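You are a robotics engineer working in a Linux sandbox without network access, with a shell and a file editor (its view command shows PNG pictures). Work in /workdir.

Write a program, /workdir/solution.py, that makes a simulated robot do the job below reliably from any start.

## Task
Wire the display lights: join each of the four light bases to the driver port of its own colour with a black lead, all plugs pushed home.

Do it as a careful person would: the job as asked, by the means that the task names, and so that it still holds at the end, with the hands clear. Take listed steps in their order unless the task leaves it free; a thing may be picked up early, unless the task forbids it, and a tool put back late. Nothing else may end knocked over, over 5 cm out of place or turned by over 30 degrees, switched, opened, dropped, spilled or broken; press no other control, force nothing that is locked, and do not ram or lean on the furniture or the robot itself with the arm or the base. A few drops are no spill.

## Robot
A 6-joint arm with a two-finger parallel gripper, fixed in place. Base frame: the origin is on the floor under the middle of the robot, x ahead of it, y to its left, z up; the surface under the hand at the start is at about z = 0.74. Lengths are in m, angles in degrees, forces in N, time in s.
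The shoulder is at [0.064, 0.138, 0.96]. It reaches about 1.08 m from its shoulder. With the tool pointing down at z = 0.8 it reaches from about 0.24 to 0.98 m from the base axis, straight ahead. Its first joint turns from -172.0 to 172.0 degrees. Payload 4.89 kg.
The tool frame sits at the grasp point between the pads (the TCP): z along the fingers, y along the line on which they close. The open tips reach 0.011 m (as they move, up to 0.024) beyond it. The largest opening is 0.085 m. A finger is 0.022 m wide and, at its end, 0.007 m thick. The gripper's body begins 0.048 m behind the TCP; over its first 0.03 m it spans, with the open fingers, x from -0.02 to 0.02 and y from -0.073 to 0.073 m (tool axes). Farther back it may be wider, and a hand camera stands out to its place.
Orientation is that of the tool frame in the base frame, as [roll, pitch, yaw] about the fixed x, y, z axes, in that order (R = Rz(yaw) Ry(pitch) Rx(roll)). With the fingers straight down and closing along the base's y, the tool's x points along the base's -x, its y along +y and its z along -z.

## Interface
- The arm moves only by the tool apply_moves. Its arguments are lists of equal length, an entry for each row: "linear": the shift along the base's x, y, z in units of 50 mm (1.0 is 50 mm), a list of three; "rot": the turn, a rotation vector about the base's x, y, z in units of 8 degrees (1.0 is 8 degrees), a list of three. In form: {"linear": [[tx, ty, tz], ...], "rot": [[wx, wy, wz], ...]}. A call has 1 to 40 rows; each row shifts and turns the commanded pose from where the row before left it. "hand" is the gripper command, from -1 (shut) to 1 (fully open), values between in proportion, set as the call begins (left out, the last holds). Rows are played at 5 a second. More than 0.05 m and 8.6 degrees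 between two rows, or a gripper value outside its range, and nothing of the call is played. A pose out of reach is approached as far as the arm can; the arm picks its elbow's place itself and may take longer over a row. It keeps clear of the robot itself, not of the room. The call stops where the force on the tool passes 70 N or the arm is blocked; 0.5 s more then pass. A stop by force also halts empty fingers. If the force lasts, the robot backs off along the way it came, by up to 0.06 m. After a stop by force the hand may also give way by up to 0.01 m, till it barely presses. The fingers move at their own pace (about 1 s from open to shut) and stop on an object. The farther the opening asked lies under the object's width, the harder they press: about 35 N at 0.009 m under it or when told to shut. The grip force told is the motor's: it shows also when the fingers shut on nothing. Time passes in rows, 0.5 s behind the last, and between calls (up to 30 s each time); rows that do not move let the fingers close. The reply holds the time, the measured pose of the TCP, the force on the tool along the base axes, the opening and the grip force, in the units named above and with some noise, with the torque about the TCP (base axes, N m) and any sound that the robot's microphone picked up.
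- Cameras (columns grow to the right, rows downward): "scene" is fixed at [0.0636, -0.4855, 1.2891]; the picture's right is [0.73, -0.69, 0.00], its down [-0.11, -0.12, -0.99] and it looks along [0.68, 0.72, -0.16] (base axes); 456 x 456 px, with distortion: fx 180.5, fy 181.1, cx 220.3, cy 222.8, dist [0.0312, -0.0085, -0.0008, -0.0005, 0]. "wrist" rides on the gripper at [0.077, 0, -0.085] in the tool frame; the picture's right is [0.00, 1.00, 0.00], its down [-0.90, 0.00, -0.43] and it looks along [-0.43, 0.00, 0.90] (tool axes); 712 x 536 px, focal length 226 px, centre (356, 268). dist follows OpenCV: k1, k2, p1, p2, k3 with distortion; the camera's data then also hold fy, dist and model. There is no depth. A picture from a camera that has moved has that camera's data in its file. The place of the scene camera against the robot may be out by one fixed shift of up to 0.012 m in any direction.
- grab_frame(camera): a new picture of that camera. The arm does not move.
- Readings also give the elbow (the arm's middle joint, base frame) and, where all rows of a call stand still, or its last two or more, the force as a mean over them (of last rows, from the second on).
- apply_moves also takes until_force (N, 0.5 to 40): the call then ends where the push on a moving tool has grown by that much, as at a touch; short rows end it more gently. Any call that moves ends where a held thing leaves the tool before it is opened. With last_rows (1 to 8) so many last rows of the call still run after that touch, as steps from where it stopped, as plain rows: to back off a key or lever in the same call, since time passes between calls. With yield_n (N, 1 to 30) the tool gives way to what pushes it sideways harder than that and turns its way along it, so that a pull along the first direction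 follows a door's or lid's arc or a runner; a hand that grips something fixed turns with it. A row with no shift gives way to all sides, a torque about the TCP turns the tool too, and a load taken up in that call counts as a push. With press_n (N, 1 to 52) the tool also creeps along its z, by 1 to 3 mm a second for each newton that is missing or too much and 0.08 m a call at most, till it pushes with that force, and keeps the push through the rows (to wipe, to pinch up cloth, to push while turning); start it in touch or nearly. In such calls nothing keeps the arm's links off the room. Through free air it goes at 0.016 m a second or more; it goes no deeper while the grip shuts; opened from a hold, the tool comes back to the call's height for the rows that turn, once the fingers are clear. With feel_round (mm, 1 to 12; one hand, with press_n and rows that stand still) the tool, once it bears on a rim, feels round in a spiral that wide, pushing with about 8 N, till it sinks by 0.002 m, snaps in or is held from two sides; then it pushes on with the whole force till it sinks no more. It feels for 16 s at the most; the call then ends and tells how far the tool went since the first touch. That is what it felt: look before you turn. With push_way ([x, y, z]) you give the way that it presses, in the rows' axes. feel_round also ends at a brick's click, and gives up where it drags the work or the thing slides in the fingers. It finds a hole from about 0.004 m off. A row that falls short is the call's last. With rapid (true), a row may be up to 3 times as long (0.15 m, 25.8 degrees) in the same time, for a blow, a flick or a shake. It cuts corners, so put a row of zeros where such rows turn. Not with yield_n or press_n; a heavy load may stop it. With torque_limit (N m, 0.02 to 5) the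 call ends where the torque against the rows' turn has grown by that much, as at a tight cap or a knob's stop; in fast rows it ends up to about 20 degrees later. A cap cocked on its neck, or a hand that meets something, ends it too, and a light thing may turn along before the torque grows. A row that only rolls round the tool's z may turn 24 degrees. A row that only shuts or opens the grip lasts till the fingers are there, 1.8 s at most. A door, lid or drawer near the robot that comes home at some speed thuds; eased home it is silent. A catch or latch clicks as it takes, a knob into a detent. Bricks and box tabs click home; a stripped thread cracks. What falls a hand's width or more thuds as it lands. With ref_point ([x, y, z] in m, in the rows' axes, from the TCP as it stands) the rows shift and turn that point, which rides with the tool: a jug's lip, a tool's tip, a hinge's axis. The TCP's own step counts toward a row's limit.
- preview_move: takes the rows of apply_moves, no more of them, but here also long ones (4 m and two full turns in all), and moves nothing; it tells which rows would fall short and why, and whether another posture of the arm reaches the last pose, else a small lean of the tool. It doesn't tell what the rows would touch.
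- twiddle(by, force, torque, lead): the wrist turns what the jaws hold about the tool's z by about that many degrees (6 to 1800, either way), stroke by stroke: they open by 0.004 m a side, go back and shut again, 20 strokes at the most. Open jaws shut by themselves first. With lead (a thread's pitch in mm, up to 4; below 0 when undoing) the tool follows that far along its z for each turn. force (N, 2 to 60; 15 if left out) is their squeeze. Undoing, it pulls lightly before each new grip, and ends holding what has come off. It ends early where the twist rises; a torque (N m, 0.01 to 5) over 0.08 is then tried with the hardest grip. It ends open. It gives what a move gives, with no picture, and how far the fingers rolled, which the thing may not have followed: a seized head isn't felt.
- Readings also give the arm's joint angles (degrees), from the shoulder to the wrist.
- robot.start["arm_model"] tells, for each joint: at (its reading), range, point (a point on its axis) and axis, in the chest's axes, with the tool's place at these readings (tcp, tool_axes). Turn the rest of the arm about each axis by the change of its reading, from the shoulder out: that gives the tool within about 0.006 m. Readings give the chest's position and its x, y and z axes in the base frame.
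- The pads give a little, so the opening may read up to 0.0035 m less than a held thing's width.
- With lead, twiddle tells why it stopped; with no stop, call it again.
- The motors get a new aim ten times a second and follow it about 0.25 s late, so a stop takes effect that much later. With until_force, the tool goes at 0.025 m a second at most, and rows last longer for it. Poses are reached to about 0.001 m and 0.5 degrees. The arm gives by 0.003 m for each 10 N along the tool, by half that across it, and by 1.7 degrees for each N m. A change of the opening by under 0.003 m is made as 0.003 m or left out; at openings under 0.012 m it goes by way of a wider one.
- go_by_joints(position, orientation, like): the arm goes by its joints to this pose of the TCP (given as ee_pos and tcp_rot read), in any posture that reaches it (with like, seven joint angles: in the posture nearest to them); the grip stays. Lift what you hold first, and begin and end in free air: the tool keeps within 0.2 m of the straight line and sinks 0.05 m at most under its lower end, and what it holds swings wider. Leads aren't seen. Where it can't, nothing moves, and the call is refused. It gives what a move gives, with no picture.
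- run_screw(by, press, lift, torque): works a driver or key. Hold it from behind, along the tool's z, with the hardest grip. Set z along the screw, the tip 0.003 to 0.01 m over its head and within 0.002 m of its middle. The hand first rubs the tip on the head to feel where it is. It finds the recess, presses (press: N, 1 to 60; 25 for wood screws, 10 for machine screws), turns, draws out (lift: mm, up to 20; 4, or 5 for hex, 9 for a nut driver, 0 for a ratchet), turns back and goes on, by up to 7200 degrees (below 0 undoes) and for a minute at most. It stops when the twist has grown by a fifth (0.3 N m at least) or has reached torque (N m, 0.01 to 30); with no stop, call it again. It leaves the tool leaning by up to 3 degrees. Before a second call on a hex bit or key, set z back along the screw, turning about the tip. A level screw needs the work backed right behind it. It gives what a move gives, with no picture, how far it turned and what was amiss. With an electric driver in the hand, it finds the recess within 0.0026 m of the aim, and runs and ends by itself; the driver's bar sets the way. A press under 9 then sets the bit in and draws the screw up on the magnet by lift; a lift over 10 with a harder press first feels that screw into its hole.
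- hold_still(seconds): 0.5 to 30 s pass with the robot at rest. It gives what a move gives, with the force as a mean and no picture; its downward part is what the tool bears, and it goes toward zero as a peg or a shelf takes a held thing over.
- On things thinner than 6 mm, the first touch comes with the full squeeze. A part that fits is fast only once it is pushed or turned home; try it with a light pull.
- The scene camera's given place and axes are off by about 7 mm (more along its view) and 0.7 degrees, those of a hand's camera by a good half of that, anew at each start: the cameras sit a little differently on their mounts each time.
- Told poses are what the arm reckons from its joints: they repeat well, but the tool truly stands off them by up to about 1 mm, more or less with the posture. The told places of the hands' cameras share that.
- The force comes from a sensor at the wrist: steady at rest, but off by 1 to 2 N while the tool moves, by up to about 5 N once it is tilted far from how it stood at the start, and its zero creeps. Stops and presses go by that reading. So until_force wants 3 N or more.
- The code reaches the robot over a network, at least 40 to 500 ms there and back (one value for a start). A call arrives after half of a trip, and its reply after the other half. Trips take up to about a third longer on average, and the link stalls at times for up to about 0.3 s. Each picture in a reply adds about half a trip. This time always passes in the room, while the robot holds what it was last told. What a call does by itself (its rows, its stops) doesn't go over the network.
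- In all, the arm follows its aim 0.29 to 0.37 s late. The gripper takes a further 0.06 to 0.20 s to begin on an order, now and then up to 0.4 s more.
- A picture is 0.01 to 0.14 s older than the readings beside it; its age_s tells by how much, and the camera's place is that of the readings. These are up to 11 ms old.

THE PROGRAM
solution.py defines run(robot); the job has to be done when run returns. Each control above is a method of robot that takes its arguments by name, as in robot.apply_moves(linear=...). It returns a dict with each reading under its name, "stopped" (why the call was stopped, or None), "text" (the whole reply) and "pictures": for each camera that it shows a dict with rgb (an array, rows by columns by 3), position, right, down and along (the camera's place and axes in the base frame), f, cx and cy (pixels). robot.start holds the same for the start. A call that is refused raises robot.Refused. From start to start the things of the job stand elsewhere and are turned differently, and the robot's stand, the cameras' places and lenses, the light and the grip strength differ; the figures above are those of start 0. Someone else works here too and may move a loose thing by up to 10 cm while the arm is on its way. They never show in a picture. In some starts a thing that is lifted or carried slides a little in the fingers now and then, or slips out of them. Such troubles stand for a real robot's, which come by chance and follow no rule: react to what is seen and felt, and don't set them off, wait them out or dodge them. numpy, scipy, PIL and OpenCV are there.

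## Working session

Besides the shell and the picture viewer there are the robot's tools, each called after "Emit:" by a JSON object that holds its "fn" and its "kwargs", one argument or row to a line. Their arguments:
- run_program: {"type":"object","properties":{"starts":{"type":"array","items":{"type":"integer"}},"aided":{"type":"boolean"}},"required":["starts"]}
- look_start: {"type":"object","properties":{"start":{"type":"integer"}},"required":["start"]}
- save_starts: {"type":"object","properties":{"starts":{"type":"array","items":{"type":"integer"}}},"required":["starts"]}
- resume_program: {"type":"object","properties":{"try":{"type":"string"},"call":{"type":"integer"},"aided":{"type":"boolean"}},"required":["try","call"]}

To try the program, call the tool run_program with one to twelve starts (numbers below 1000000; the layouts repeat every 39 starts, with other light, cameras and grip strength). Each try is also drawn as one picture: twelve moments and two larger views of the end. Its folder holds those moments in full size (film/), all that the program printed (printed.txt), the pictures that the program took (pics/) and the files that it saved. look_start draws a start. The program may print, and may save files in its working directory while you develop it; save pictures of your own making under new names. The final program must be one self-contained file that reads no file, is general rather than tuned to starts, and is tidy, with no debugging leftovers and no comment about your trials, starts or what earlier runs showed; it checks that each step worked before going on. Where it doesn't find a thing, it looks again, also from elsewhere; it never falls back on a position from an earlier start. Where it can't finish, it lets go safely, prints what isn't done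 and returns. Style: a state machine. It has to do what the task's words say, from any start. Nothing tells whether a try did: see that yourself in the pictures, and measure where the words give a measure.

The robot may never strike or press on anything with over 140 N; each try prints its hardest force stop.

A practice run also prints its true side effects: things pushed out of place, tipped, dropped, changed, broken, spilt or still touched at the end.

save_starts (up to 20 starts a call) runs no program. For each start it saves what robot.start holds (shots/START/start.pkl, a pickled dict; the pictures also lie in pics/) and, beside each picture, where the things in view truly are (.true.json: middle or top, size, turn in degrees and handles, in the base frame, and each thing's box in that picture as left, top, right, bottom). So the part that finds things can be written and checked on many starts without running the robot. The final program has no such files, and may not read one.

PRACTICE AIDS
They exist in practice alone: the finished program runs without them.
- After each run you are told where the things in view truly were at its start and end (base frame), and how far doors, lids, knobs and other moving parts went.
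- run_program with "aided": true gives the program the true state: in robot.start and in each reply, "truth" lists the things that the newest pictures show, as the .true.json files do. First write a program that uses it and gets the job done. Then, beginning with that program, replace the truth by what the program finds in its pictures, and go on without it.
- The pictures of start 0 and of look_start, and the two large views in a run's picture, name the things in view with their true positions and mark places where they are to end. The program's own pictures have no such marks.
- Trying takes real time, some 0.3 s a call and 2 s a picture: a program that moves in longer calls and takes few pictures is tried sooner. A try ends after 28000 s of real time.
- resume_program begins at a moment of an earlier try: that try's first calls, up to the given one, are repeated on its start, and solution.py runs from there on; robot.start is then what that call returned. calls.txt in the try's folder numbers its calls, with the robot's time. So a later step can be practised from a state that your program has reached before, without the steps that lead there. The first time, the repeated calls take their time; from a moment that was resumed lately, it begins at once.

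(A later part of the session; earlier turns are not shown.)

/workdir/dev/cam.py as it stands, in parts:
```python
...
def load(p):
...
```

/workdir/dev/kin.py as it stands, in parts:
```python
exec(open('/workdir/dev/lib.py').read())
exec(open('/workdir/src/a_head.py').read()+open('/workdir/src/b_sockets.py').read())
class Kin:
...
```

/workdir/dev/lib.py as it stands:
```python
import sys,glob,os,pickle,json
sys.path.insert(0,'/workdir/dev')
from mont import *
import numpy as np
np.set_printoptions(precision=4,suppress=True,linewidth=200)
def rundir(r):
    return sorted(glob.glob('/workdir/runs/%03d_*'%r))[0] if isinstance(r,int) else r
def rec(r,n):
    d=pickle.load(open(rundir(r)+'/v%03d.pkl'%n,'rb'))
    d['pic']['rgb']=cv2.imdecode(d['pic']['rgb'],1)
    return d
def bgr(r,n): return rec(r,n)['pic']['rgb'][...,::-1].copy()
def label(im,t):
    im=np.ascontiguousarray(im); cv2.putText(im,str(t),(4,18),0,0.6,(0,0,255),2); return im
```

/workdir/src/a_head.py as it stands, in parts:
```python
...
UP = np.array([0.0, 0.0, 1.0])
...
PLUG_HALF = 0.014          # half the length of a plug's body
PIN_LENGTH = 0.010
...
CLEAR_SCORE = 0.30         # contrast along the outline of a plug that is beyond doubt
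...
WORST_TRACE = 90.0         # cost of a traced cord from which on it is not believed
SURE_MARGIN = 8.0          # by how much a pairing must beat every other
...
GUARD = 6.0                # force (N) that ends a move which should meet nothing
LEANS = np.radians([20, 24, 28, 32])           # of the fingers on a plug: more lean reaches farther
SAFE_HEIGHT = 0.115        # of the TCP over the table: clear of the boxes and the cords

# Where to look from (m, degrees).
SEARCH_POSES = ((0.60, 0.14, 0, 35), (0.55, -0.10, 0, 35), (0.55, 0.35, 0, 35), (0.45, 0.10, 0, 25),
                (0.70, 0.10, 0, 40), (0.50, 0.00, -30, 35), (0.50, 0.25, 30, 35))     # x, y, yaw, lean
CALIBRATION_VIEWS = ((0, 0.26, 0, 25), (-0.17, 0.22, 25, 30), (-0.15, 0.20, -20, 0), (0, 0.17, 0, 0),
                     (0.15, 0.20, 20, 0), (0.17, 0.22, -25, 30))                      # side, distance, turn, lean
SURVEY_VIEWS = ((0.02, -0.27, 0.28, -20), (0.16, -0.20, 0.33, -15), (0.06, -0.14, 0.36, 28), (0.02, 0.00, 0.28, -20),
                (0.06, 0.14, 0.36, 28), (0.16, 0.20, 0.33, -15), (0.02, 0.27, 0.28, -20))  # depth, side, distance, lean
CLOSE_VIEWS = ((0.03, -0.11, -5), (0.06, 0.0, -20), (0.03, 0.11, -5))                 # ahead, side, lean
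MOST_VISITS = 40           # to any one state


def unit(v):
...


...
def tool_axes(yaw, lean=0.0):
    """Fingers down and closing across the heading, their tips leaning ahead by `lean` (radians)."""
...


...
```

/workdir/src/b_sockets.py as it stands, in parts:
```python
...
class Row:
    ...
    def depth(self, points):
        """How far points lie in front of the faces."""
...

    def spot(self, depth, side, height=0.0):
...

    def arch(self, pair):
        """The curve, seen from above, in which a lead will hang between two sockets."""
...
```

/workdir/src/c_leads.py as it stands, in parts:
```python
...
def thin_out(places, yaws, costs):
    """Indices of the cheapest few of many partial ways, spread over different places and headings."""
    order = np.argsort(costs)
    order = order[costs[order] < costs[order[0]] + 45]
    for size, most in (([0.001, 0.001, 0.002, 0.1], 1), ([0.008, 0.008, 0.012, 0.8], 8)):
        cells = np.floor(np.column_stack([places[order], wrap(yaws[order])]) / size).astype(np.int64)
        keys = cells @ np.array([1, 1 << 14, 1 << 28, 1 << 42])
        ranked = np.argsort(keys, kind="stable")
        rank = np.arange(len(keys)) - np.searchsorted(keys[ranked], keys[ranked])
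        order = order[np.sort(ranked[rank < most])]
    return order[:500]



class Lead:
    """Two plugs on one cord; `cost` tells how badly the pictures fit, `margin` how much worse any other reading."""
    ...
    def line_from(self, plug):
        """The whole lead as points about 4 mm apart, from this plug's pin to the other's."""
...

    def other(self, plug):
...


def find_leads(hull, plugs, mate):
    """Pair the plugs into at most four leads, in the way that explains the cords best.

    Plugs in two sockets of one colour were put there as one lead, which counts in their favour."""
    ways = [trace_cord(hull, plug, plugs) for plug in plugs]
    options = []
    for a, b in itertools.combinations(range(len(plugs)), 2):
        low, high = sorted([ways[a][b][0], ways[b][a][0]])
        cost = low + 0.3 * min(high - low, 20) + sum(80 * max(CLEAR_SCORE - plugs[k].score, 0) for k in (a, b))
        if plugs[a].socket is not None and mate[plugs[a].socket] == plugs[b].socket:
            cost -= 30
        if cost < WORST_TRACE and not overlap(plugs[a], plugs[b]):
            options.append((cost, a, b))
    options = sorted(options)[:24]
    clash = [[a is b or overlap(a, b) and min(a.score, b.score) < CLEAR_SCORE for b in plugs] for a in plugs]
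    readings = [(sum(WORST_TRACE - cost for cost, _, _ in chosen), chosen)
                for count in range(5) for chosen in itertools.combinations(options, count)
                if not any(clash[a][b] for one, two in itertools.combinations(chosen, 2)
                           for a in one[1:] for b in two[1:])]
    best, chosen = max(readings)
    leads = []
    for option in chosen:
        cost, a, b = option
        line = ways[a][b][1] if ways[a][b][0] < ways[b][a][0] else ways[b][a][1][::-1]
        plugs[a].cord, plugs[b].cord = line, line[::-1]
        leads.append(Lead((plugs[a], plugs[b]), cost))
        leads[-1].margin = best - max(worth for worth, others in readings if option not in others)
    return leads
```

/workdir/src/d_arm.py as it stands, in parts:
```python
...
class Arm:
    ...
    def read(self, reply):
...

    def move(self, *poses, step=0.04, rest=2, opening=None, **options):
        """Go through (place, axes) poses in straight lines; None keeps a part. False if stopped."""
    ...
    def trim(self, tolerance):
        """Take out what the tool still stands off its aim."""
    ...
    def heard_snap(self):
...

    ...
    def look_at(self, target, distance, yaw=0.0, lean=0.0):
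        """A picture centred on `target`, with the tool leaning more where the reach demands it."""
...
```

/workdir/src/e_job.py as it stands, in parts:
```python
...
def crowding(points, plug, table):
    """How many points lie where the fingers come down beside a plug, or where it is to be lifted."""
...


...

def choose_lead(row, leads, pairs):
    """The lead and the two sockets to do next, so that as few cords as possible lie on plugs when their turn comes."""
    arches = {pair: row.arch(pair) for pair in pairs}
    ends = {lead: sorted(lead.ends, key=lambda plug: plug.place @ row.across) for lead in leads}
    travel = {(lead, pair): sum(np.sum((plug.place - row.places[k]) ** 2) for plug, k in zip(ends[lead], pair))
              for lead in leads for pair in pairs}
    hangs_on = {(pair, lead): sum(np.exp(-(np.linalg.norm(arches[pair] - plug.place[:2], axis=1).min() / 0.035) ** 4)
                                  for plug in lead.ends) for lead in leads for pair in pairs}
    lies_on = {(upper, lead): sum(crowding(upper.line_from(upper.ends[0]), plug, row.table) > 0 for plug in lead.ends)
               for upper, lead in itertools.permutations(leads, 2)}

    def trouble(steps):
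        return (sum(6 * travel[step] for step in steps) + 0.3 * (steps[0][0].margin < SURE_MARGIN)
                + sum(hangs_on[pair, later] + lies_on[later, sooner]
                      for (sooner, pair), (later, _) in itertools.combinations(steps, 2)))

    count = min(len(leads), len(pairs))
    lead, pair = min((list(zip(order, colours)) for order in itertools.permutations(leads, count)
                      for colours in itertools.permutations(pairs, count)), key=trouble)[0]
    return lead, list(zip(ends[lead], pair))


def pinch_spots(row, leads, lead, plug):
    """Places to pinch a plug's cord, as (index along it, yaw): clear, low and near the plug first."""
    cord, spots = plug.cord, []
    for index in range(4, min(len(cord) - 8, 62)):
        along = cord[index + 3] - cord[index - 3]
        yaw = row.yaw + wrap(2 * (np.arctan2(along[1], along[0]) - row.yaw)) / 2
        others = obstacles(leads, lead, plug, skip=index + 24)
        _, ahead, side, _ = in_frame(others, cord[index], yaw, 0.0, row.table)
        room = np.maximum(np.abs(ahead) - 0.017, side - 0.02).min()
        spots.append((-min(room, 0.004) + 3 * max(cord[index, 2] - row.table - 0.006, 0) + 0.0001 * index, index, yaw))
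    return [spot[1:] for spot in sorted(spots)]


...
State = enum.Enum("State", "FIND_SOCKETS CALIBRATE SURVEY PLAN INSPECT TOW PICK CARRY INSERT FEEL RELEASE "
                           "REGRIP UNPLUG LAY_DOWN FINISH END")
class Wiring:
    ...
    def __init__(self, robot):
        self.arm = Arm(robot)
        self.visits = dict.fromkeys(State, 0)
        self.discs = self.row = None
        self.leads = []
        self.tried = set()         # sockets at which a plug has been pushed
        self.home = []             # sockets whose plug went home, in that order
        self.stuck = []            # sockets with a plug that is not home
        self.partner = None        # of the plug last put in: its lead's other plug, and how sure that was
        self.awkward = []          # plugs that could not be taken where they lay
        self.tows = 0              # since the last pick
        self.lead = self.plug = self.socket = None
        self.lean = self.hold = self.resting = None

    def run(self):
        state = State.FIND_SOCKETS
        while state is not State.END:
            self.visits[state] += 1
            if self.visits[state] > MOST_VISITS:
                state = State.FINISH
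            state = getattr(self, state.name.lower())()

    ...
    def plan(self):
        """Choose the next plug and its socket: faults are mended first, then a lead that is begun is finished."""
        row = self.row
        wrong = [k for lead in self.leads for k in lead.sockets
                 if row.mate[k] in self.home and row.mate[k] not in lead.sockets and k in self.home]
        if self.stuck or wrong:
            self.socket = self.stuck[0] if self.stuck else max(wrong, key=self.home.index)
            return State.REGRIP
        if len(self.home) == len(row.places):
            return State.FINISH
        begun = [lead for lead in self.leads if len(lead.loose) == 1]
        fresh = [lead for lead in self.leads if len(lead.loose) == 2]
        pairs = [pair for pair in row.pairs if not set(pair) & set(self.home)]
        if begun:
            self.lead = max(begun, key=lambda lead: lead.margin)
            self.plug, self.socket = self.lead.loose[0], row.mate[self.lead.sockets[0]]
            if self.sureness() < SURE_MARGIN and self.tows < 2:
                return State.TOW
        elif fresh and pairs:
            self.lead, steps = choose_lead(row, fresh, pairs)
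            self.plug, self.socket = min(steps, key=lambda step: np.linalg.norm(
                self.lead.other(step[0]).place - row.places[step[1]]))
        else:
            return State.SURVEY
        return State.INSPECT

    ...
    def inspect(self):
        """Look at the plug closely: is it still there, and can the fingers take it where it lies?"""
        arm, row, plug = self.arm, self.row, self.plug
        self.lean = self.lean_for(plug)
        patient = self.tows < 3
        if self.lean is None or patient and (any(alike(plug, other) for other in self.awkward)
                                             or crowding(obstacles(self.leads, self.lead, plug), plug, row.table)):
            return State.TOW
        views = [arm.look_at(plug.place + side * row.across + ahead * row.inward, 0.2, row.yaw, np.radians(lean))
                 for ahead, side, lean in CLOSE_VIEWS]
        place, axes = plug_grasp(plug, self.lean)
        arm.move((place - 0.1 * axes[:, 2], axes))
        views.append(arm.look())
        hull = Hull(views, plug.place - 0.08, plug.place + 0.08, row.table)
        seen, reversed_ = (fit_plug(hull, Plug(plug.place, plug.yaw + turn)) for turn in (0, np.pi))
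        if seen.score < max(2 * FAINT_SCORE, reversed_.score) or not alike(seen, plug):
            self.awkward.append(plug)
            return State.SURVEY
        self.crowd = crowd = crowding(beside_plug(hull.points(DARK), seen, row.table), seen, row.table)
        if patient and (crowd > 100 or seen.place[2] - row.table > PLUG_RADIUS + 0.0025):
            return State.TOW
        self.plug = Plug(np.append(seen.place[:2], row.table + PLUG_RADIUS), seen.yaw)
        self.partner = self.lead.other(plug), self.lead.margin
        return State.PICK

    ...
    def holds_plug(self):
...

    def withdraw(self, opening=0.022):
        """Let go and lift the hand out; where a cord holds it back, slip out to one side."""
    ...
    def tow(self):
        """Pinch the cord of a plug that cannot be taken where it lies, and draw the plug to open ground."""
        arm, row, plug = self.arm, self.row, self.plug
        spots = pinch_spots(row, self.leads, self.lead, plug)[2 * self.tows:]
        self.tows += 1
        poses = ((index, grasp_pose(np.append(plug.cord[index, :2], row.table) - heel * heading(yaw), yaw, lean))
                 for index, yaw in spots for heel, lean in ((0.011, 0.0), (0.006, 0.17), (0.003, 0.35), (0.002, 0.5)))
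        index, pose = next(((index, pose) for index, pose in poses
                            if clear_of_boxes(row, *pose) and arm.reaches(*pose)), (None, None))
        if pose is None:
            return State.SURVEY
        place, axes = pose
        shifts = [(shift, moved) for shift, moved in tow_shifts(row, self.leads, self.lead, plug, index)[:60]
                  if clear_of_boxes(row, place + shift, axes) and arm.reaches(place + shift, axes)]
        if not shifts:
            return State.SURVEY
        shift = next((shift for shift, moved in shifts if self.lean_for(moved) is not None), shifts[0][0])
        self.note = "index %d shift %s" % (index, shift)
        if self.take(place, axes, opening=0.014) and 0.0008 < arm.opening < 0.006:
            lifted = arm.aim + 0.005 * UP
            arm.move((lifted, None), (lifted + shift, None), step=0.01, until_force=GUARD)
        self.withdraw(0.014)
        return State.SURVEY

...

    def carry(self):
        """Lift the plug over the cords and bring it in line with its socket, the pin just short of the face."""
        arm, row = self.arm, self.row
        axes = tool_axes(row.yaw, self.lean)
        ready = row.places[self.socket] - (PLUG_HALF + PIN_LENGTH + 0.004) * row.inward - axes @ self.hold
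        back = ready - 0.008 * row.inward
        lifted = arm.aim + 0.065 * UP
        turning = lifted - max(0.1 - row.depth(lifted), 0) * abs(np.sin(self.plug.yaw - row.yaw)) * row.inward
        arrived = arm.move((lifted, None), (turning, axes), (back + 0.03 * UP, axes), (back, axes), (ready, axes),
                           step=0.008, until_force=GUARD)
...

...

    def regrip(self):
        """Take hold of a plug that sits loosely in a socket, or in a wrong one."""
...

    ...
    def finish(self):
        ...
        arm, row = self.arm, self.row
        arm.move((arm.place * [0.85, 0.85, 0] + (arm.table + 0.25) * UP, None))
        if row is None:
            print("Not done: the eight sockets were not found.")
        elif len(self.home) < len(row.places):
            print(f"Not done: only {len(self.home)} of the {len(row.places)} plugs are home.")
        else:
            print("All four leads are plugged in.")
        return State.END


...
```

```bash
cd /workdir && cat src/b_sockets.py; cat dev/dbg.py dev/rep.py dev/build.sh
```

```text
# ---------------------------------------------------------------------------------------------
# Sockets
# ---------------------------------------------------------------------------------------------
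def fit_circle(points):
    """Middle, radius and inliers of the circle through most of these 2-D points."""
    keep = np.ones(len(points), bool)
    for _ in range(6):
        terms = np.column_stack([2 * points[keep], np.ones(keep.sum())])
        solution = np.linalg.lstsq(terms, (points[keep] ** 2).sum(1), rcond=None)[0]
        middle = solution[:2]
        radius = np.sqrt(max(solution[2] + middle @ middle, 1e-12))
        error = np.abs(np.linalg.norm(points - middle, axis=1) - radius)
        keep = error <= max(2.5 * np.median(error[keep]), 0.01 * radius)
    return middle, radius, error


def measure_disc(view, guess, inward):
    """Fit the rim of a socket's coloured disc on the upright face through `guess`.

    Returns the disc's middle on that face, its radius and its colour, or None."""
    across = np.cross(UP, inward)
    angles = np.linspace(0, 2 * np.pi, 48, endpoint=False)
    spokes = np.column_stack([np.cos(angles), np.sin(angles)])
    radii = np.linspace(0.55, 1.4, 52) * DISC_RADIUS
    middle = np.array(guess, float)
    for _ in range(4):
        flat = spokes[:, None] * radii[:, None]
        colours = view.sample(middle + flat[..., :1] * across + flat[..., 1:] * UP)
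        colour = np.median(colours[:, :8].reshape(-1, 3), axis=0)
        face = np.median(colours[:, -8:].reshape(-1, 3), axis=0)
        contrast = face - colour
        if np.linalg.norm(contrast) < 0.2 * np.linalg.norm(face) + 8:
            return None
        level = (colours - colour) @ contrast / (contrast @ contrast)
        stray = np.linalg.norm(colours - colour - level[..., None] * contrast, axis=2)
        rim = []
        for spoke, row, off in zip(spokes, level, stray):
            k = int(np.argmax(row > 0.5))
            if k > 0 and row[k:].max() > 0.75 and off[max(k - 6, 0):k + 6].max() < 0.25 * np.linalg.norm(face):
                rim.append(spoke * np.interp(0.5, row[k - 1:k + 1], radii[k - 1:k + 1]))
        if len(rim) < 16:
            return None
        shift, radius, error = fit_circle(np.array(rim))
        if np.linalg.norm(shift) > DISC_RADIUS:
            return None
        middle = middle + shift[0] * across + shift[1] * UP
    tolerance = max(0.0004, 0.45 * view.pixel_size(middle))
    if (error < tolerance).sum() < 36 or abs(radius / DISC_RADIUS - 1) > 0.2:
        return None
    hole = view.sample(middle[None, None])[0, 0]
    return dict(place=middle, radius=radius, colour=colour / face, hole=hole.max() / colour.max())


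def find_discs(view, inward, height):
    """All socket discs in a picture, placed by the height at which they are expected."""
    smooth = cv2.GaussianBlur(view.rgb, (0, 0), 0.8)
    chroma = np.ptp(smooth, axis=2) / (smooth.max(2) + 20)
    discs = []
    for threshold in (0.45, 0.35, 0.25, 0.55, 0.18):
        count, _, stats, middles = cv2.connectedComponentsWithStats((chroma > threshold).astype(np.uint8))
        for k in range(1, count):
            if view.rays(middles[k])[2] > -0.05:
                continue
            guess = view.at_height(middles[k], height)
            expected = 2 * DISC_RADIUS / view.pixel_size(guess)
            if not 0.6 < stats[k, cv2.CC_STAT_WIDTH] / expected < 2.2 or stats[k, cv2.CC_STAT_AREA] < 20:
                continue
            if any(np.linalg.norm(guess - d["place"]) < 1.5 * DISC_RADIUS for d in discs):
                continue
            disc = measure_disc(view, guess, inward)
            if disc and disc["hole"] < 0.9:
                disc["place"] = view.at_height(view.project(disc["place"]), height)
                discs.append(disc)
    return discs


def pairings(items):
    """Every way to split the items into pairs."""
    if not items:
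        yield []
        return
    for k in range(1, len(items)):
        for rest in pairings(items[1:k] + items[k + 1:]):
            yield [(items[0], items[k])] + rest


def colour_gap(a, b):
    return float(np.linalg.norm(unit(a) - unit(b)))


def row_direction(places):
    """Level direction into the faces of a row of sockets."""
    flat = places[:, :2] - places[:, :2].mean(0)
    normal = np.linalg.svd(flat)[2][1]
    return np.append(normal * np.sign(normal @ places[:, :2].mean(0)), 0.0)


def adjust_bundle(views, sightings, places, mount):
    """Solve for the camera's mount and the sockets' places from (view, socket, pixel) sightings."""
    spread = np.array([0.005] * 3 + [0.01] * 3)
    start = np.array(places)

    def misfit(x):
        for view in views:
            view.set_mount(x[:6])
        points = x[6:].reshape(-1, 3)
        errors = [view.project(points[k]) - pixel for view, k, pixel in sightings]
        return np.concatenate([np.ravel(errors) / 0.3, x[:6] / spread, (points - start).ravel() / 0.02])

    fit = least_squares(misfit, np.concatenate([mount, start.ravel()]), loss="soft_l1", x_scale=0.001)
    errors = misfit(fit.x)[:2 * len(sightings)] * 0.3
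    return fit.x[:6], fit.x[6:].reshape(-1, 3), float(np.sqrt(np.mean(errors ** 2)))



class Row:
    """The row of eight sockets: their places, which two share a colour, and the way into their faces."""

    def __init__(self, places, colours):
        self.middle = places.mean(0)
        self.places = np.column_stack([places[:, :2], np.full(len(places), self.middle[2])])
        self.inward = row_direction(places)
        self.across = np.cross(UP, self.inward)
        self.yaw = float(np.arctan2(self.inward[1], self.inward[0]))
        self.table = self.middle[2] - SOCKET_HEIGHT
        self.pairs = min(pairings(list(range(len(places)))),
                         key=lambda pairs: sum(colour_gap(colours[a], colours[b]) for a, b in pairs))
        self.mate = {a: b for pair in self.pairs for a, b in (pair, pair[::-1])}

    def depth(self, points):
        """How far points lie in front of the faces."""
        return (self.middle - points) @ self.inward

    def spot(self, depth, side, height=0.0):
        return self.middle - depth * self.inward + side * self.across + (height - SOCKET_HEIGHT) * UP

    def arch(self, pair):
        """The curve, seen from above, in which a lead will hang between two sockets."""
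        a, b = (self.places[k] - (2 * PLUG_HALF + BOOT_LENGTH) * self.inward for k in pair)
        t = np.linspace(0, 1, 40)[:, None]
        curves = [a + (b - a) * (3 - 2 * t) * t ** 2 - 3 * reach * t * (1 - t) * self.inward
                  for reach in np.arange(0.02, 0.26, 0.005)]
        return min(curves, key=lambda curve: abs(np.linalg.norm(np.diff(curve, axis=0), axis=1).sum()
                                                 - 0.97 * CORD_LENGTH))[:, :2]


import pickle,sys,time
np.set_printoptions(precision=4,suppress=True,linewidth=200)
_LOG=open('log.txt','w')
def log(*a):
    print(*a,file=_LOG,flush=True)
_mv=Arm.move
def _move(s,*p,**k):
    r=_mv(s,*p,**k)
    t=s.reply
    extra=[l for l in t['text'].split('\n') if l.split(':')[0] not in ('clock','ee_pos','tcp_rot','wrist_force','mean force','ft_torque','gripper_width','grip_force','joint angles','elbow',"joints allow a turn about the tool's z of",'chest position','chest axes')]
    log('  mv',sys._getframe(1).f_code.co_name,'t',t['clock'],'goal',None if not p or p[-1][0] is None else np.array(p[-1][0]),k,'pos',s.place,t['tcp_rot'],'F',s.force,'T',t['ft_torque'],'w',s.opening,t['grip_force'],extra)
    return r
Arm.move=_move
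_N=[0]; _TR={}
def _look(s):
    o=s.robot.grab_frame(camera='wrist')
    p=dict(o['pictures']['wrist']); v=View(p,s.mount)
    p['rgb']=cv2.imencode('.png',p['rgb'])[1]
    pickle.dump(dict(pic=p,mount=s.mount,truth=o.get('truth'),place=s.place,axes=s.axes,opening=s.opening),open('v%03d.pkl'%_N[0],'wb'))
    v.truth=o.get('truth'); v.n=_N[0]; _N[0]+=1
    return v
Arm.look=_look
def _pl(p): return None if p is None else '(%.4f %.4f %.4f y%d p%d s%.2f k%s)'%(*p.place,np.degrees(p.yaw),np.degrees(p.pitch),p.score,p.socket)
def _wrap(name):
    f=getattr(Wiring,name)
    def g(w):
        n0=_N[0];t0=time.process_time()
        log('>',name.upper())
        r=f(w)
        x=''
        if name=='calibrate' and w.row is not None: log('SOCK',w.row.places.tolist()); x=str(w.row.pairs)+str(w.arm.mount)
        if name=='survey':
            x='home %s stuck %s '%(w.home,w.stuck)+' '.join('[%s %s c%.1f m%.1f]'%(_pl(l.ends[0]),_pl(l.ends[1]),l.cost,l.margin) for l in w.leads)
            pickle.dump(dict(first=n0,last=_N[0],filled=list(w.home),leads=[dict(ends=[(p.place,p.yaw,p.score,p.socket) for p in l.ends],cost=l.cost,margin=l.margin,cord=l.ends[0].cord) for l in w.leads]),open('s%03d.pkl'%n0,'wb'))
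        if name in('plan','inspect','tow','pick'): x='%s -> %s'%(_pl(w.plug),w.socket)
        for key in ('crowd','first','snapped','note'):
            if hasattr(w,key): x+=' %s=%s'%(key,round(float(getattr(w,key)),4) if key!='note' else w.note); delattr(w,key)
        log('<',name.upper(),r.name,'v%d-%d'%(n0,_N[0]-1),'cpu%.1f'%(time.process_time()-t0),x)
        return r
    setattr(Wiring,name,g)
for _s in State:
    if _s.name!='END': _wrap(_s.name.lower())
MOST_VISITS=17
import sys,re,glob
exec(open('/workdir/dev/env.py').read())
AB=dict(FIND_SOCKETS='F',CALIBRATE='C',SURVEY='s',PLAN='',INSPECT='i',TOW='TOW',PICK='p',CARRY='c',INSERT='n',FEEL='FEEL',RELEASE='R ',REGRIP='REGRIP',UNPLUG='UNPLUG',LAY_DOWN='LAY',FINISH='end')
for r in sorted(sum([glob.glob('/workdir/runs/%s*'%a) for a in sys.argv[1:]],[])):
    L=open(r+'/log.txt').read().split('\n')
    seq=''.join(AB.get(l.split()[1],l.split()[1]) for l in L if l.startswith('< '))
    first=[round(1000*float(x)) for x in re.findall(r'first=(\S+)',' '.join(L))]
    crowd=[int(float(x)) for x in re.findall(r'crowd=(\S+)',' '.join(L))]
    nl=[l.count('[(') for l in L if l.startswith('< SURVEY')]
    odd=sorted(set(re.sub(r'[-\d.]+','#',x)[:70] for l in L if l.startswith('  mv') for x in re.findall(r'''['"]((?:heard|stopped in|the )[^'"]*)['"]''',l) if 'snap' not in x and 'as much as was asked' not in x))
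    st=[l.split()[1] for l in L if l.startswith('  mv') and 'stopped in' in l and "'step': 0.0007" not in l and l.split()[1]!='insert']
    print(os.path.basename(r),seq,'\n   first',first,'crowd',crowd,'leads',''.join(map(str,nl)),'stops',st,odd)
#!/bin/bash
cd /workdir
cat src/[a-e]_*.py > solution.py
if [ "$1" != clean ]; then cat dev/dbg.py $@ >> solution.py; fi
python3 -m py_compile solution.py && echo built
```

```bash
cd /workdir && cat dev/x0.py dev/x1.py; cat dev/env.py; python3 dev/rep.py 013; grep -n "insert\|feel" runs/013_start7/log.txt | cut -c1-420 | head -20; df -h /workdir | tail -1
```

```text
def bare(robot):
    arm=Arm.__new__(Arm); arm.robot=robot; arm.mount=np.zeros(6); arm.table=0.74; arm.read(robot.start); arm.aim,arm.aim_axes=arm.place,arm.axes
    return arm
def tp(arm):
    v=arm.look()
    T=[t for t in v.truth if t['name']=='lead plug']
    t=min(T,key=lambda t:np.linalg.norm(np.array(t['centre'])-arm.place)); return t['centre'],t['yaw'],t['tilt']
def say(n,arm,p0,f0): print(n,np.round(1000*(arm.place-p0),1),np.round(arm.force-f0,1),arm.reply['tcp_rot'][1],arm.opening,arm.reply['grip_force'],'snap' in arm.reply['text'],bool(arm.reply['stopped']),tp(arm))
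def run(robot):
    arm=bare(robot); p0=arm.place+[0,0,0.0012]; f0=arm.force; R=tool_axes(0,np.radians(20)); X=np.array([1.,0,0])
    arm.move((p0,R)); say('start',arm,p0,f0)
    arm.move((p0+0.02*X,R),step=0.001,until_force=10,rest=0); say('push10',arm,p0,f0)
    arm.move((arm.place,R)); say('rest',arm,p0,f0)
    arm.move((arm.place+[0,0.003,0],R),step=0.001,until_force=4); say('side',arm,p0,f0)
    arm.move((np.array([arm.place[0],p0[1],p0[2]]),R))
    arm.grip(0.018); say('open',arm,p0,f0)
    arm.move((p0-0.020*X,R),step=0.005); say('back',arm,p0,f0)
    arm.grip(0.0088); say('narrow',arm,p0,f0)
    arm.move((p0+0.0*X,R),step=0.001,until_force=35,rest=0); say('push',arm,p0,f0)
    arm.move((arm.place-0.002*X,R)); say('relieve',arm,p0,f0)
    arm.grip(0.018); say('open',arm,p0,f0)
    arm.move((p0+0.013*X,R),step=0.005); arm.grip(0); say('regrip',arm,p0,f0)
    arm.move((p0-0.01*X,R),step=0.001,until_force=5,rest=0); say('pull5',arm,p0,f0)
    arm.move((p0-0.01*X,R),step=0.001,until_force=10,rest=0); say('pull10',arm,p0,f0)
    arm.move((p0-0.01*X,R),step=0.001,until_force=20,rest=0); say('pull20',arm,p0,f0)
    arm.move((p0-0.01*X,R),step=0.001,until_force=35,rest=0); say('pull35',arm,p0,f0)
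exec(open('/workdir/dev/lib.py').read())
exec(''.join(open(f).read() for f in sorted(glob.glob('/workdir/src/[a-c]*.py'))))
import ast,time
def V(r,n):
    d=rec(r,n); v=View(d['pic'],d['mount']); v.truth=d['truth']; return v
def socks(r):
    for l in open(rundir(r)+'/log.txt'):
        if l.startswith('SOCK'): return np.array(ast.literal_eval(l[5:]))
def rowof(r): return Row(socks(r),np.eye(4)[[0,1,0,2,1,3,2,3]])
def surveys(r): return sorted(int(os.path.basename(f)[1:4]) for f in glob.glob(rundir(r)+'/s[0-9]*.pkl'))
def srec(r,n): return pickle.load(open(rundir(r)+'/s%03d.pkl'%n,'rb'))
def shull(r,n):
    s=srec(r,n); row=rowof(r)
    vs=[V(r,k) for k in range(s['first'],s['last'])]
    c=np.array([row.spot(d,y) for d in (0,0.46) for y in (-0.55,0.55)])
    return Hull(vs,c.min(0),c.max(0),row.table),row,s
def drawhull(H,cords=(),plugs=()):
    top=cv2.cvtColor(H.dark.max(0),cv2.COLOR_GRAY2BGR)
    px=lambda q:np.int32((np.asarray(q)[...,:2]-H.low)[...,::-1]*1000)
    for l,c in zip(cords,[(0,0,255),(0,255,0),(255,100,0),(0,255,255)]): cv2.polylines(top,[px(l)],0,c,1)
    for p,y in plugs: cv2.arrowedLine(top,px(p),px(p+0.03*heading(y)),(255,0,255),1,tipLength=0.3)
    return top
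def drawsurvey(r,n):
    H,row,s=shull(r,n)
    return label(drawhull(H,[l['cord'] for l in s['leads']],[e[:2] for l in s['leads'] for e in l['ends']]),n)
013_start1 FCsipcnR sipcnR sipcnR siTOWsipcnR siTOWsipcnR siTOWsipcnR sipcnR sipcnR send 
   first [0, 0, 4, -1, 4, 3, 0, -1] crowd [0, 1, 2, 107, 0, 17, 0, 0, 0] leads 443333333333 stops [] []
013_start14 FCsipcnR sipcnR sipcnR sipcnR sipcnFEELUNPLUGLAYsipcnR sipcnR sipcnR sipcnR send 
   first [3, 6, -1, 4, 8, 5, 4, 0, 0] crowd [0, 0, 0, 0, 0, 0, 17, 0, 0] leads 4444444444 stops [] ['the tool went since the first touch: [#, #, #]']
013_start27 FCsipcnR sipcnR sipcnR sipcnR sipcnR sipcnR sipcnR sipcnR send 
   first [0, 0, 0, 4, 0, 6, 0, 0] crowd [0, 0, 0, 0, 0, 0, 0, 0] leads 444444444 stops [] []
013_start3 FCsipcnR sipcnR sipcnR sipcnR sipcnR sipcnR sipcnR sipcnR send 
   first [0, 4, 2, 5, 5, 4, 0, 0] crowd [0, 0, 43, 0, 0, 0, 1, 9] leads 444444444 stops [] []
013_start7 FCsipcnR sipcnR sipcnR siTOWsipcnR sipcnR sipcnR sipcnR sipcnR send 
   first [4, 3, 2, 1, 4, 4, 0, 5] crowd [0, 0, 0, 66, 0, 0, 0, 9] leads 4444444444 stops [] []
013_start9 FCsipcnR sipcnR sipcnR sipcnR sipcnR siTOWsipcnR sipcnR siTOWsipcnR send 
   first [0, 0, 4, 4, 4, 0, 5, 0] crowd [1, 0, 0, 0, 0, 0, 0, 24] leads 44444444444 stops [] []
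45:  mv insert t 83.8 goal [0.8002 0.2629 0.8017] {'step': 0.001, 'rest': 0, 'until_force': 16} pos [0.7927 0.263  0.8014] [-180.0, 19.7, -179.9] F [-1.1  0.3  0. ] T [-0.07, -0.02, 0.0] w 0.0115 25.7 ["stopped in row 19: the force on the tool changed by as much as was asked; the commanded pose now lies on the row's line, as far along as the tool got"]
46:  mv insert t 87.1 goal [0.8053 0.263  0.8014] {'step': 0.001, 'rest': 0, 'until_force': 35} pos [0.7985 0.2629 0.8008] [-179.7, 19.0, -179.8] F [-23.6  -1.6   3.6] T [-0.15, 0.38, -0.06] w 0.0115 25.8 ['heard: snap']
84:  mv insert t 162.1 goal [0.8013 0.4903 0.8018] {'step': 0.001, 'rest': 0, 'until_force': 16} pos [0.7944 0.4902 0.802 ] [179.9, 19.9, 179.6] F [ 3.   0.5 -1.1] T [-0.16, -0.08, -0.03] w 0.0115 25.2 ["stopped in row 16: the force on the tool changed by as much as was asked; the commanded pose now lies on the row's line, as far along as the tool got"]
85:  mv insert t 165.2 goal [0.8061 0.4902 0.802 ] {'step': 0.001, 'rest': 0, 'until_force': 35} pos [0.7979 0.4902 0.8017] [-179.4, 18.8, -179.9] F [-22.8  -6.2   3.6] T [-0.29, 0.4, -0.13] w 0.0115 25.9 ['heard: snap']
125:  mv insert t 240.4 goal [0.7999 0.1786 0.8016] {'step': 0.001, 'rest': 0, 'until_force': 16} pos [0.795  0.1786 0.8009] [179.6, 19.7, 179.6] F [ 4.8  0.7 -0.5] T [-0.09, -0.14, -0.01] w 0.0115 25.8 ["stopped in row 18: the force on the tool changed by as much as was asked; the commanded pose now lies on the row's line, as far along as the tool got"]
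126:  mv insert t 243.3 goal [0.806  0.1786 0.8009] {'step': 0.001, 'rest': 0, 'until_force': 35} pos [0.7978 0.1787 0.8   ] [-179.9, 18.9, 179.7] F [-20.9  -1.9   0.1] T [-0.12, 0.35, -0.02] w 0.0115 25.9 ['heard: snap']
190:  mv insert t 374.3 goal [0.8002 0.3699 0.8018] {'step': 0.001, 'rest': 0, 'until_force': 16} pos [0.7958 0.37   0.7994] [-179.4, 18.9, 180.0] F [-15.3  -2.9  -1.8] T [-0.13, 0.25, -0.09] w 0.0115 26.0 ['heard: snap']
227:  mv insert t 440.2 goal [0.8003 0.2208 0.8016] {'step': 0.001, 'rest': 0, 'until_force': 16} pos [0.7928 0.2206 0.8013] [179.9, 19.7, -179.9] F [-1.2  0.1 -0.1] T [-0.04, -0.09, 0.02] w 0.0115 26.3 ["stopped in row 17: the force on the tool changed by as much as was asked; the commanded pose now lies on the row's line, as far along as the tool got"]
228:  mv insert t 443.6 goal [0.8053 0.2206 0.8013] {'step': 0.001, 'rest': 0, 'until_force': 35} pos [0.7987 0.2206 0.8012] [-179.9, 18.9, -179.9] F [-23.3  -1.7   4.2] T [-0.1, 0.41, -0.05] w 0.0115 25.7 ['heard: snap']
267:  mv insert t 516.5 goal [0.8011 0.0296 0.8014] {'step': 0.001, 'rest': 0, 'until_force': 16} pos [0.7932 0.0299 0.8002] [-179.8, 20.2, 179.6] F [-1.7  0.7  0.1] T [-0.07, -0.03, 0.03] w 0.0111 25.8 ["stopped in row 17: the force on the tool changed by as much as was asked; the commanded pose now lies on the row's line, as far along as the tool got"]
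268:  mv insert t 519.8 goal [0.8059 0.0299 0.8002] {'step': 0.001, 'rest': 0, 'until_force': 35} pos [0.7991 0.0296 0.8003] [-179.9, 18.7, 180.0] F [-24.5   0.2   3. ] T [-0.12, 0.38, 0.01] w 0.0111 25.8 ['heard: snap']
308:  mv insert t 599.8 goal [ 0.7988 -0.0901  0.8013] {'step': 0.001, 'rest': 0, 'until_force': 16} pos [ 0.7958 -0.0902  0.8013] [179.8, 19.6, 179.6] F [-10.5  -1.4   3.1] T [-0.11, 0.12, -0.01] w 0.0115 25.6 ['heard: snap']
348:  mv insert t 683.7 goal [0.8014 0.1366 0.8015] {'step': 0.001, 'rest': 0, 'until_force': 16} pos [0.7928 0.1366 0.8018] [179.8, 19.5, 179.6] F [-1.8  0.6 -0.6] T [-0.16, 0.0, -0.01] w 0.0115 26.2 ["stopped in row 16: the force on the tool changed by as much as was asked; the commanded pose now lies on the row's line, as far along as the tool got"]
349:  mv insert t 687.2 goal [0.8064 0.1366 0.8018] {'step': 0.001, 'rest': 0, 'until_force': 35} pos [0.7994 0.1366 0.8002] [-179.7, 19.0, -179.8] F [-23.6  -0.5   0.6] T [-0.12, 0.52, -0.05] w 0.0115 25.8 ['heard: snap']
/dev/vda        252G  2.8G   79G   4% /
```

```bash
cd /workdir && ls; ls runs/013_start7 | grep -v pkl; python3 - <<'E'
import json,glob
f=sorted(glob.glob('shots/7/pics/*wrist*.true.json')+glob.glob('shots/7/*/*.true.json'))
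print(f)
d=json.load(open(f[0]))
print(json.dumps(d)[:3000])
E
```

```text
__pycache__
dev
pics
runs
shots
solution.py
src
start0
calls.txt
film
film.png
log.txt
pics
printed.txt
solution.py
['shots/7/pics/000_scene.true.json', 'shots/7/pics/000_wrist.true.json', 'shots/7/pics/000_wrist.true.json']
{"time_s": 0.0, "things": [{"name": "black lead", "centre": [0.568, 0.337, 0.742], "corners": [[0.53, 0.289, 0.742], [0.661, 0.284, 0.746], [0.649, 0.408, 0.746], [0.518, 0.375, 0.742]], "top_z": 0.746, "box": [168, 233, 211, 268]}, {"name": "lead plug", "centre": [0.67, 0.41, 0.746], "size": [0.012, 0.012, 0.048], "yaw": -84.0, "tilt": 90, "foot_top_z": [0.74, 0.752], "box": [159, 250, 168, 257]}, {"name": "lead plug", "centre": [0.682, 0.286, 0.746], "size": [0.012, 0.012, 0.048], "yaw": -84.0, "tilt": 90, "foot_top_z": [0.74, 0.752], "box": [178, 229, 186, 234]}, {"name": "black lead", "centre": [0.646, 0.196, 0.742], "corners": [[0.712, 0.111, 0.746], [0.748, 0.23, 0.746], [0.615, 0.25, 0.742], [0.593, 0.165, 0.742]], "top_z": 0.746, "box": [179, 206, 215, 234]}, {"name": "lead plug", "centre": [0.769, 0.223, 0.746], "size": [0.012, 0.012, 0.048], "yaw": -107.0, "tilt": 90, "foot_top_z": [0.74, 0.752]}, {"name": "lead plug", "centre": [0.733, 0.105, 0.746], "size": [0.012, 0.012, 0.048], "yaw": -107.0, "tilt": 90, "foot_top_z": [0.74, 0.752]}, {"name": "black lead", "centre": [0.641, 0.093, 0.743], "corners": [[0.652, 0.013, 0.742], [0.729, 0.039, 0.746], [0.709, 0.161, 0.746], [0.592, 0.149, 0.745]], "top_z": 0.746, "box": [196, 196, 225, 223]}, {"name": "lead plug", "centre": [0.731, 0.165, 0.746], "size": [0.012, 0.012, 0.048], "yaw": -81.0, "tilt": 90, "foot_top_z": [0.74, 0.752]}, {"name": "lead plug", "centre": [0.751, 0.043, 0.746], "size": [0.012, 0.012, 0.048], "yaw":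 -81.0, "tilt": 90, "foot_top_z": [0.74, 0.752]}, {"name": "black lead", "centre": [0.533, -0.069, 0.742], "corners": [[0.509, -0.125, 0.742], [0.636, -0.097, 0.746], [0.594, 0.019, 0.745], [0.474, -0.048, 0.742]], "top_z": 0.746, "box": [233, 189, 266, 210]}, {"name": "lead plug", "centre": [0.615, 0.027, 0.746], "size": [0.012, 0.012, 0.048], "yaw": -70.0, "tilt": 90, "foot_top_z": [0.74, 0.752]}, {"name": "lead plug", "centre": [0.657, -0.09, 0.746], "size": [0.012, 0.012, 0.048], "yaw": -70.0, "tilt": 90, "foot_top_z": [0.74, 0.752]}]}
```

```bash
cd /workdir && cp -r src /workdir/dev/src_013 && python3 - <<'E'
import re
def sub(f,a,b):
    s=open(f).read()
    assert s.count(a)==1,(f,a,s.count(a))
    open(f,'w').write(s.replace(a,b))
A,C,D,E='src/a_head.py','src/c_leads.py','src/d_arm.py','src/e_job.py'
sub(A,"MOST_VISITS = 40           # to any one state\n","MOST_ROUNDS = 40           # of looking over the table\n")
sub(A,"""SAFE_HEIGHT = 0.115        # of the TCP over the table: clear of the boxes and the cords
""","""SAFE_HEIGHT = 0.115        # of the TCP over the table: clear of the boxes and the cords

# Pushing a plug in.
PUSH_STEP = 0.0015         # m
RIM_FORCE = 13.0           # N: with so much, a pin that has not entered is on the rim of the hole
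MOST_PUSH = 38.0           # N
FEELS = 0.001 * np.array([(-1.5, 0), (1.5, 0), (0, 2), (0, -2), (0, 4), (-3, 0), (3, 0), (0, -4), (0, 6)])  # side, up
""")

# leads
sub(C,"""            cost -= 30
""","""            cost = min(cost - 30, WORST_TRACE - 1)
""")
sub(C,"""        leads[-1].margin = best - max(worth for worth, others in readings if option not in others)
    return leads
""","""        leads[-1].margin = best - max(worth for worth, others in readings if option not in others)
    spare = [k for k, plug in enumerate(plugs) if plug.cord is None and plug.score > CLEAR_SCORE]
    if len(leads) == 3 and len(spare) == 2:
        a, b = spare
        plugs[a].cord, plugs[b].cord = ways[a][b][1], ways[b][a][1]
        leads.append(Lead((plugs[a], plugs[b]), WORST_TRACE))
        leads[-1].margin = min(lead.margin for lead in leads[:3] if lead.loose) if any(
            lead.loose for lead in leads[:3]) else WORST_TRACE
    return leads
""")
sub(C,"""    Plugs in two sockets of one colour were put there as one lead, which counts in their favour.\"\"\"""",
"""    Plugs in two sockets of one colour were put there as one lead, which counts in their favour. Two clear
    plugs that are left over beside three leads make the fourth.\"\"\"""")
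sub(C,"    return order[:500]\n\n\n\n","    return order[:500]\n\n\n")
sub('src/b_sockets.py',"ors ** 2)))\n\n\n\n","ors ** 2)))\n\n\n")

# planning
s=open(E).read()
i=s.index("def choose_lead"); j=s.index("def pinch_spots")
s=s[:i]+'''def strain(row, socket, partner):
    """How badly it suits to carry a lead's first plug to this socket: it should neither cross nor drag its partner."""
    offset = partner.place - row.places[socket]
    spread = offset @ unit(row.places[row.mate[socket]] - row.places[socket])
    reach = np.linalg.norm(offset)
    return max(0.05 - spread, 0) / 0.05 + max(reach - 0.27, 0) / 0.1 + 0.5 * reach


def choose_step(row, leads, pairs):
    """The next lead, its first plug and that plug's socket, so that the cords get least in each other's way."""
    arches = {pair: row.arch(pair) for pair in pairs}
    jobs = {(lead, pair): list(zip(sorted(lead.ends, key=lambda plug: plug.place @ row.across), pair))
            for lead in leads for pair in pairs}
    first = {(lead, pair): min(((strain(row, k, lead.other(plug)), plug, k) for plug, k in job), key=lambda way: way[0])
             for (lead, pair), job in jobs.items()}
    effort = {step: first[step][0] + 6 * sum(np.sum((plug.place - row.places[k]) ** 2) for plug, k in job)
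              for step, job in jobs.items()}
    lies_on = {(upper, lead): sum(crowding(upper.line_from(upper.ends[0]), plug, row.table) > 0 for plug in lead.ends)
               for upper, lead in itertools.permutations(leads, 2)}

    def hindrance(pair, plug, socket):
        """Whether the cord between a pair of sockets will hang on this plug, or pen it in."""
        gap = cv2.pointPolygonTest(np.float32(arches[pair]), tuple(plug.place[:2]), True)
        return 0.6 * np.exp(-(gap / 0.035) ** 4) + 0.4 * (gap > 0 and not pair[0] < socket < pair[1])

    hinders = {(pair, step): sum(hindrance(pair, *end) for end in job) for pair in pairs for step, job in jobs.items()}

    def trouble(steps):
        return (sum(effort[step] for step in steps) + 0.3 * (steps[0][0].margin < SURE_MARGIN)
                + sum(hinders[pair, later] + lies_on[later[0], lead]
                      for (lead, pair), later in itertools.combinations(steps, 2)))

    count = min(len(leads), len(pairs))
    step = min((list(zip(order, colours)) for order in itertools.permutations(leads, count)
                for colours in itertools.permutations(pairs, count)), key=trouble)[0]
    return (step[0], *first[step][1:])


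'''+s[j:]
open(E,'w').write(s)
sub(E,"""            self.lead, steps = choose_lead(row, fresh, pairs)
            self.plug, self.socket = min(steps, key=lambda step: np.linalg.norm(
                self.lead.other(step[0]).place - row.places[step[1]]))
""","""            self.lead, self.plug, self.socket = choose_step(row, fresh, pairs)
""")
sub(E,"""            if self.visits[state] > MOST_VISITS:
                state = State.FINISH
""","""            if state in (State.FIND_SOCKETS, State.SURVEY) and self.visits[state] > MOST_ROUNDS:
                state = State.FINISH
""")
sub(E,"""        self.lead = self.plug = self.socket = None
        self.lean = self.hold = self.resting = None
""","""        self.offset = 0.0          # by how much to the side of where they were seen the holes have been felt
        self.feels = 0             # with the plug in the hand
        self.lead = self.plug = self.socket = None
        self.lean = self.hold = self.resting = None
""")
sub(E,"""        self.crowd = crowd = crowding(""","""        crowd = crowding(""")
sub(E,"""        self.note = "index %d shift %s" % (index, shift)
""","")
sub(E,"""        self.tows = 0
        if not (self.take""","""        self.tows = self.feels = 0
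        if not (self.take""")
s=open(E).read()
i=s.index("    def carry(self)"); j=s.index("    def regrip(self)")
s=s[:i]+'''    def ready_pose(self):
        """The pose that has the held plug in line with its socket, the pin just short of the face."""
        row = self.row
        axes = tool_axes(row.yaw, self.lean)
        plug = row.places[self.socket] - (PLUG_HALF + PIN_LENGTH + 0.004) * row.inward + self.offset * row.across
        return plug - axes @ self.hold, axes

    def carry(self):
        """Lift the plug over the cords and bring it before its socket."""
        arm, row = self.arm, self.row
        ready, axes = self.ready_pose()
        back = ready - 0.008 * row.inward
        lifted = arm.aim + 0.065 * UP
        turning = lifted - max(0.1 - row.depth(lifted), 0) * abs(np.sin(self.plug.yaw - row.yaw)) * row.inward
        arrived = arm.move((lifted, None), (turning, axes), (back + 0.03 * UP, axes), (back, axes), (ready, axes),
                           step=0.008, until_force=GUARD)
        if arrived:
            arm.trim(0.0004)
        if not self.holds_plug():
            self.withdraw()
            return State.SURVEY
        if not arrived:
            self.awkward.append(self.plug)
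            return State.LAY_DOWN
        return State.INSERT

    def held_offset(self):
        """Where the held plug is from its seat, if it has not slid in the fingers."""
        arm, row = self.arm, self.row
        return arm.place + arm.axes @ self.hold - (row.places[self.socket] - PLUG_HALF * row.inward)

    def insert(self):
        """Push the plug straight in, a little at a time, until it snaps home."""
        arm, row = self.arm, self.row
        self.tried.add(self.socket)
        free, step = arm.force, 0.004
        for _ in range(20):
            arm.move((arm.aim + step * row.inward, None), step=0.001)
            if arm.heard_snap():
                return State.RELEASE
            push, gap, step = (free - arm.force) @ row.inward, -self.held_offset() @ row.inward, PUSH_STEP
            if push > RIM_FORCE and gap > 0.75 * PIN_LENGTH:
                return State.FEEL
            if push > MOST_PUSH or gap < -0.008 or not self.holds_plug():
                break
        return State.UNPLUG

    def feel(self):
        """The pin is on the rim of the hole: draw back, and aim a little beside the last place."""
        arm, row = self.arm, self.row
        ready, axes = self.ready_pose()
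        arm.move((arm.aim + (ready - arm.aim) @ row.inward * row.inward, axes), step=0.002)
        if self.feels == len(FEELS) or not self.holds_plug():
            return State.UNPLUG
        side, rise = FEELS[self.feels]
        self.feels += 1
        arm.move((ready + side * row.across + rise * UP, axes), step=0.002)
        arm.trim(0.0004)
        return State.INSERT

    def release(self):
        """Ease off, and leave the plug in its socket."""
        arm, row = self.arm, self.row
        self.offset += 0.6 * (np.clip(self.held_offset() @ row.across, -0.002, 0.002) - self.offset)
        arm.move((arm.place - 0.001 * row.inward, tool_axes(row.yaw, self.lean)))
        self.home.append(self.socket)
        self.withdraw()
        return State.SURVEY

'''+s[j:]
open(E,'w').write(s)
sub(E,"""        arm.move((arm.place * [0.85, 0.85, 0] + (arm.table + 0.25) * UP, None))
        if row is None:
            print("Not done: the eight sockets were not found.")
        elif len(self.home) < len(row.places):
""","""        if row is None:
            print("Not done: the eight sockets were not found.")
            return State.END
        arm.look_at(row.spot(0.05, 0), 0.4, row.yaw)
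        if len(self.home) < len(row.places):
""")
sub('dev/dbg.py',"MOST_VISITS=17","MOST_ROUNDS=18")
sub('dev/dbg.py',"        for key in ('crowd'","        if name=='insert': x='gap=%.1f off=%.1f'%(-1000*w.held_offset()@w.row.inward,1000*w.held_offset()@w.row.across)\n        for key in ('crowd'")
sub('dev/rep.py',"""first=[round(1000*float(x)) for x in re.findall(r'first=(\\S+)',' '.join(L))]""","""first=' '.join(re.findall(r' off=(\\S+)',' '.join(L)))""")
sub('dev/rep.py',"""'\\n   first',first,'crowd',crowd,""","""'\\n   off',first,""")
E
dev/build.sh; grep -n "leads\[-1\].margin" -A2 src/c_leads.py
```

```text
built
267:        leads[-1].margin = best - max(worth for worth, others in readings if option not in others)
268-    spare = [k for k, plug in enumerate(plugs) if plug.cord is None and plug.score > CLEAR_SCORE]
269-    if len(leads) == 3 and len(spare) == 2:
--
273:        leads[-1].margin = min(lead.margin for lead in leads[:3] if lead.loose) if any(
274-            lead.loose for lead in leads[:3]) else WORST_TRACE
275-    return leads
```

```bash
cd /workdir && python3 - <<'E'
f='src/c_leads.py'; s=open(f).read()
a="""min(lead.margin for lead in leads[:3] if lead.loose) if any(
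            lead.loose for lead in leads[:3]) else WORST_TRACE"""
assert a in s
open(f,'w').write(s.replace(a,"min([lead.margin for lead in leads[:3] if lead.loose], default=WORST_TRACE)"))
E
dev/build.sh; rm -rf runs/*/pics
```

```text
built
```

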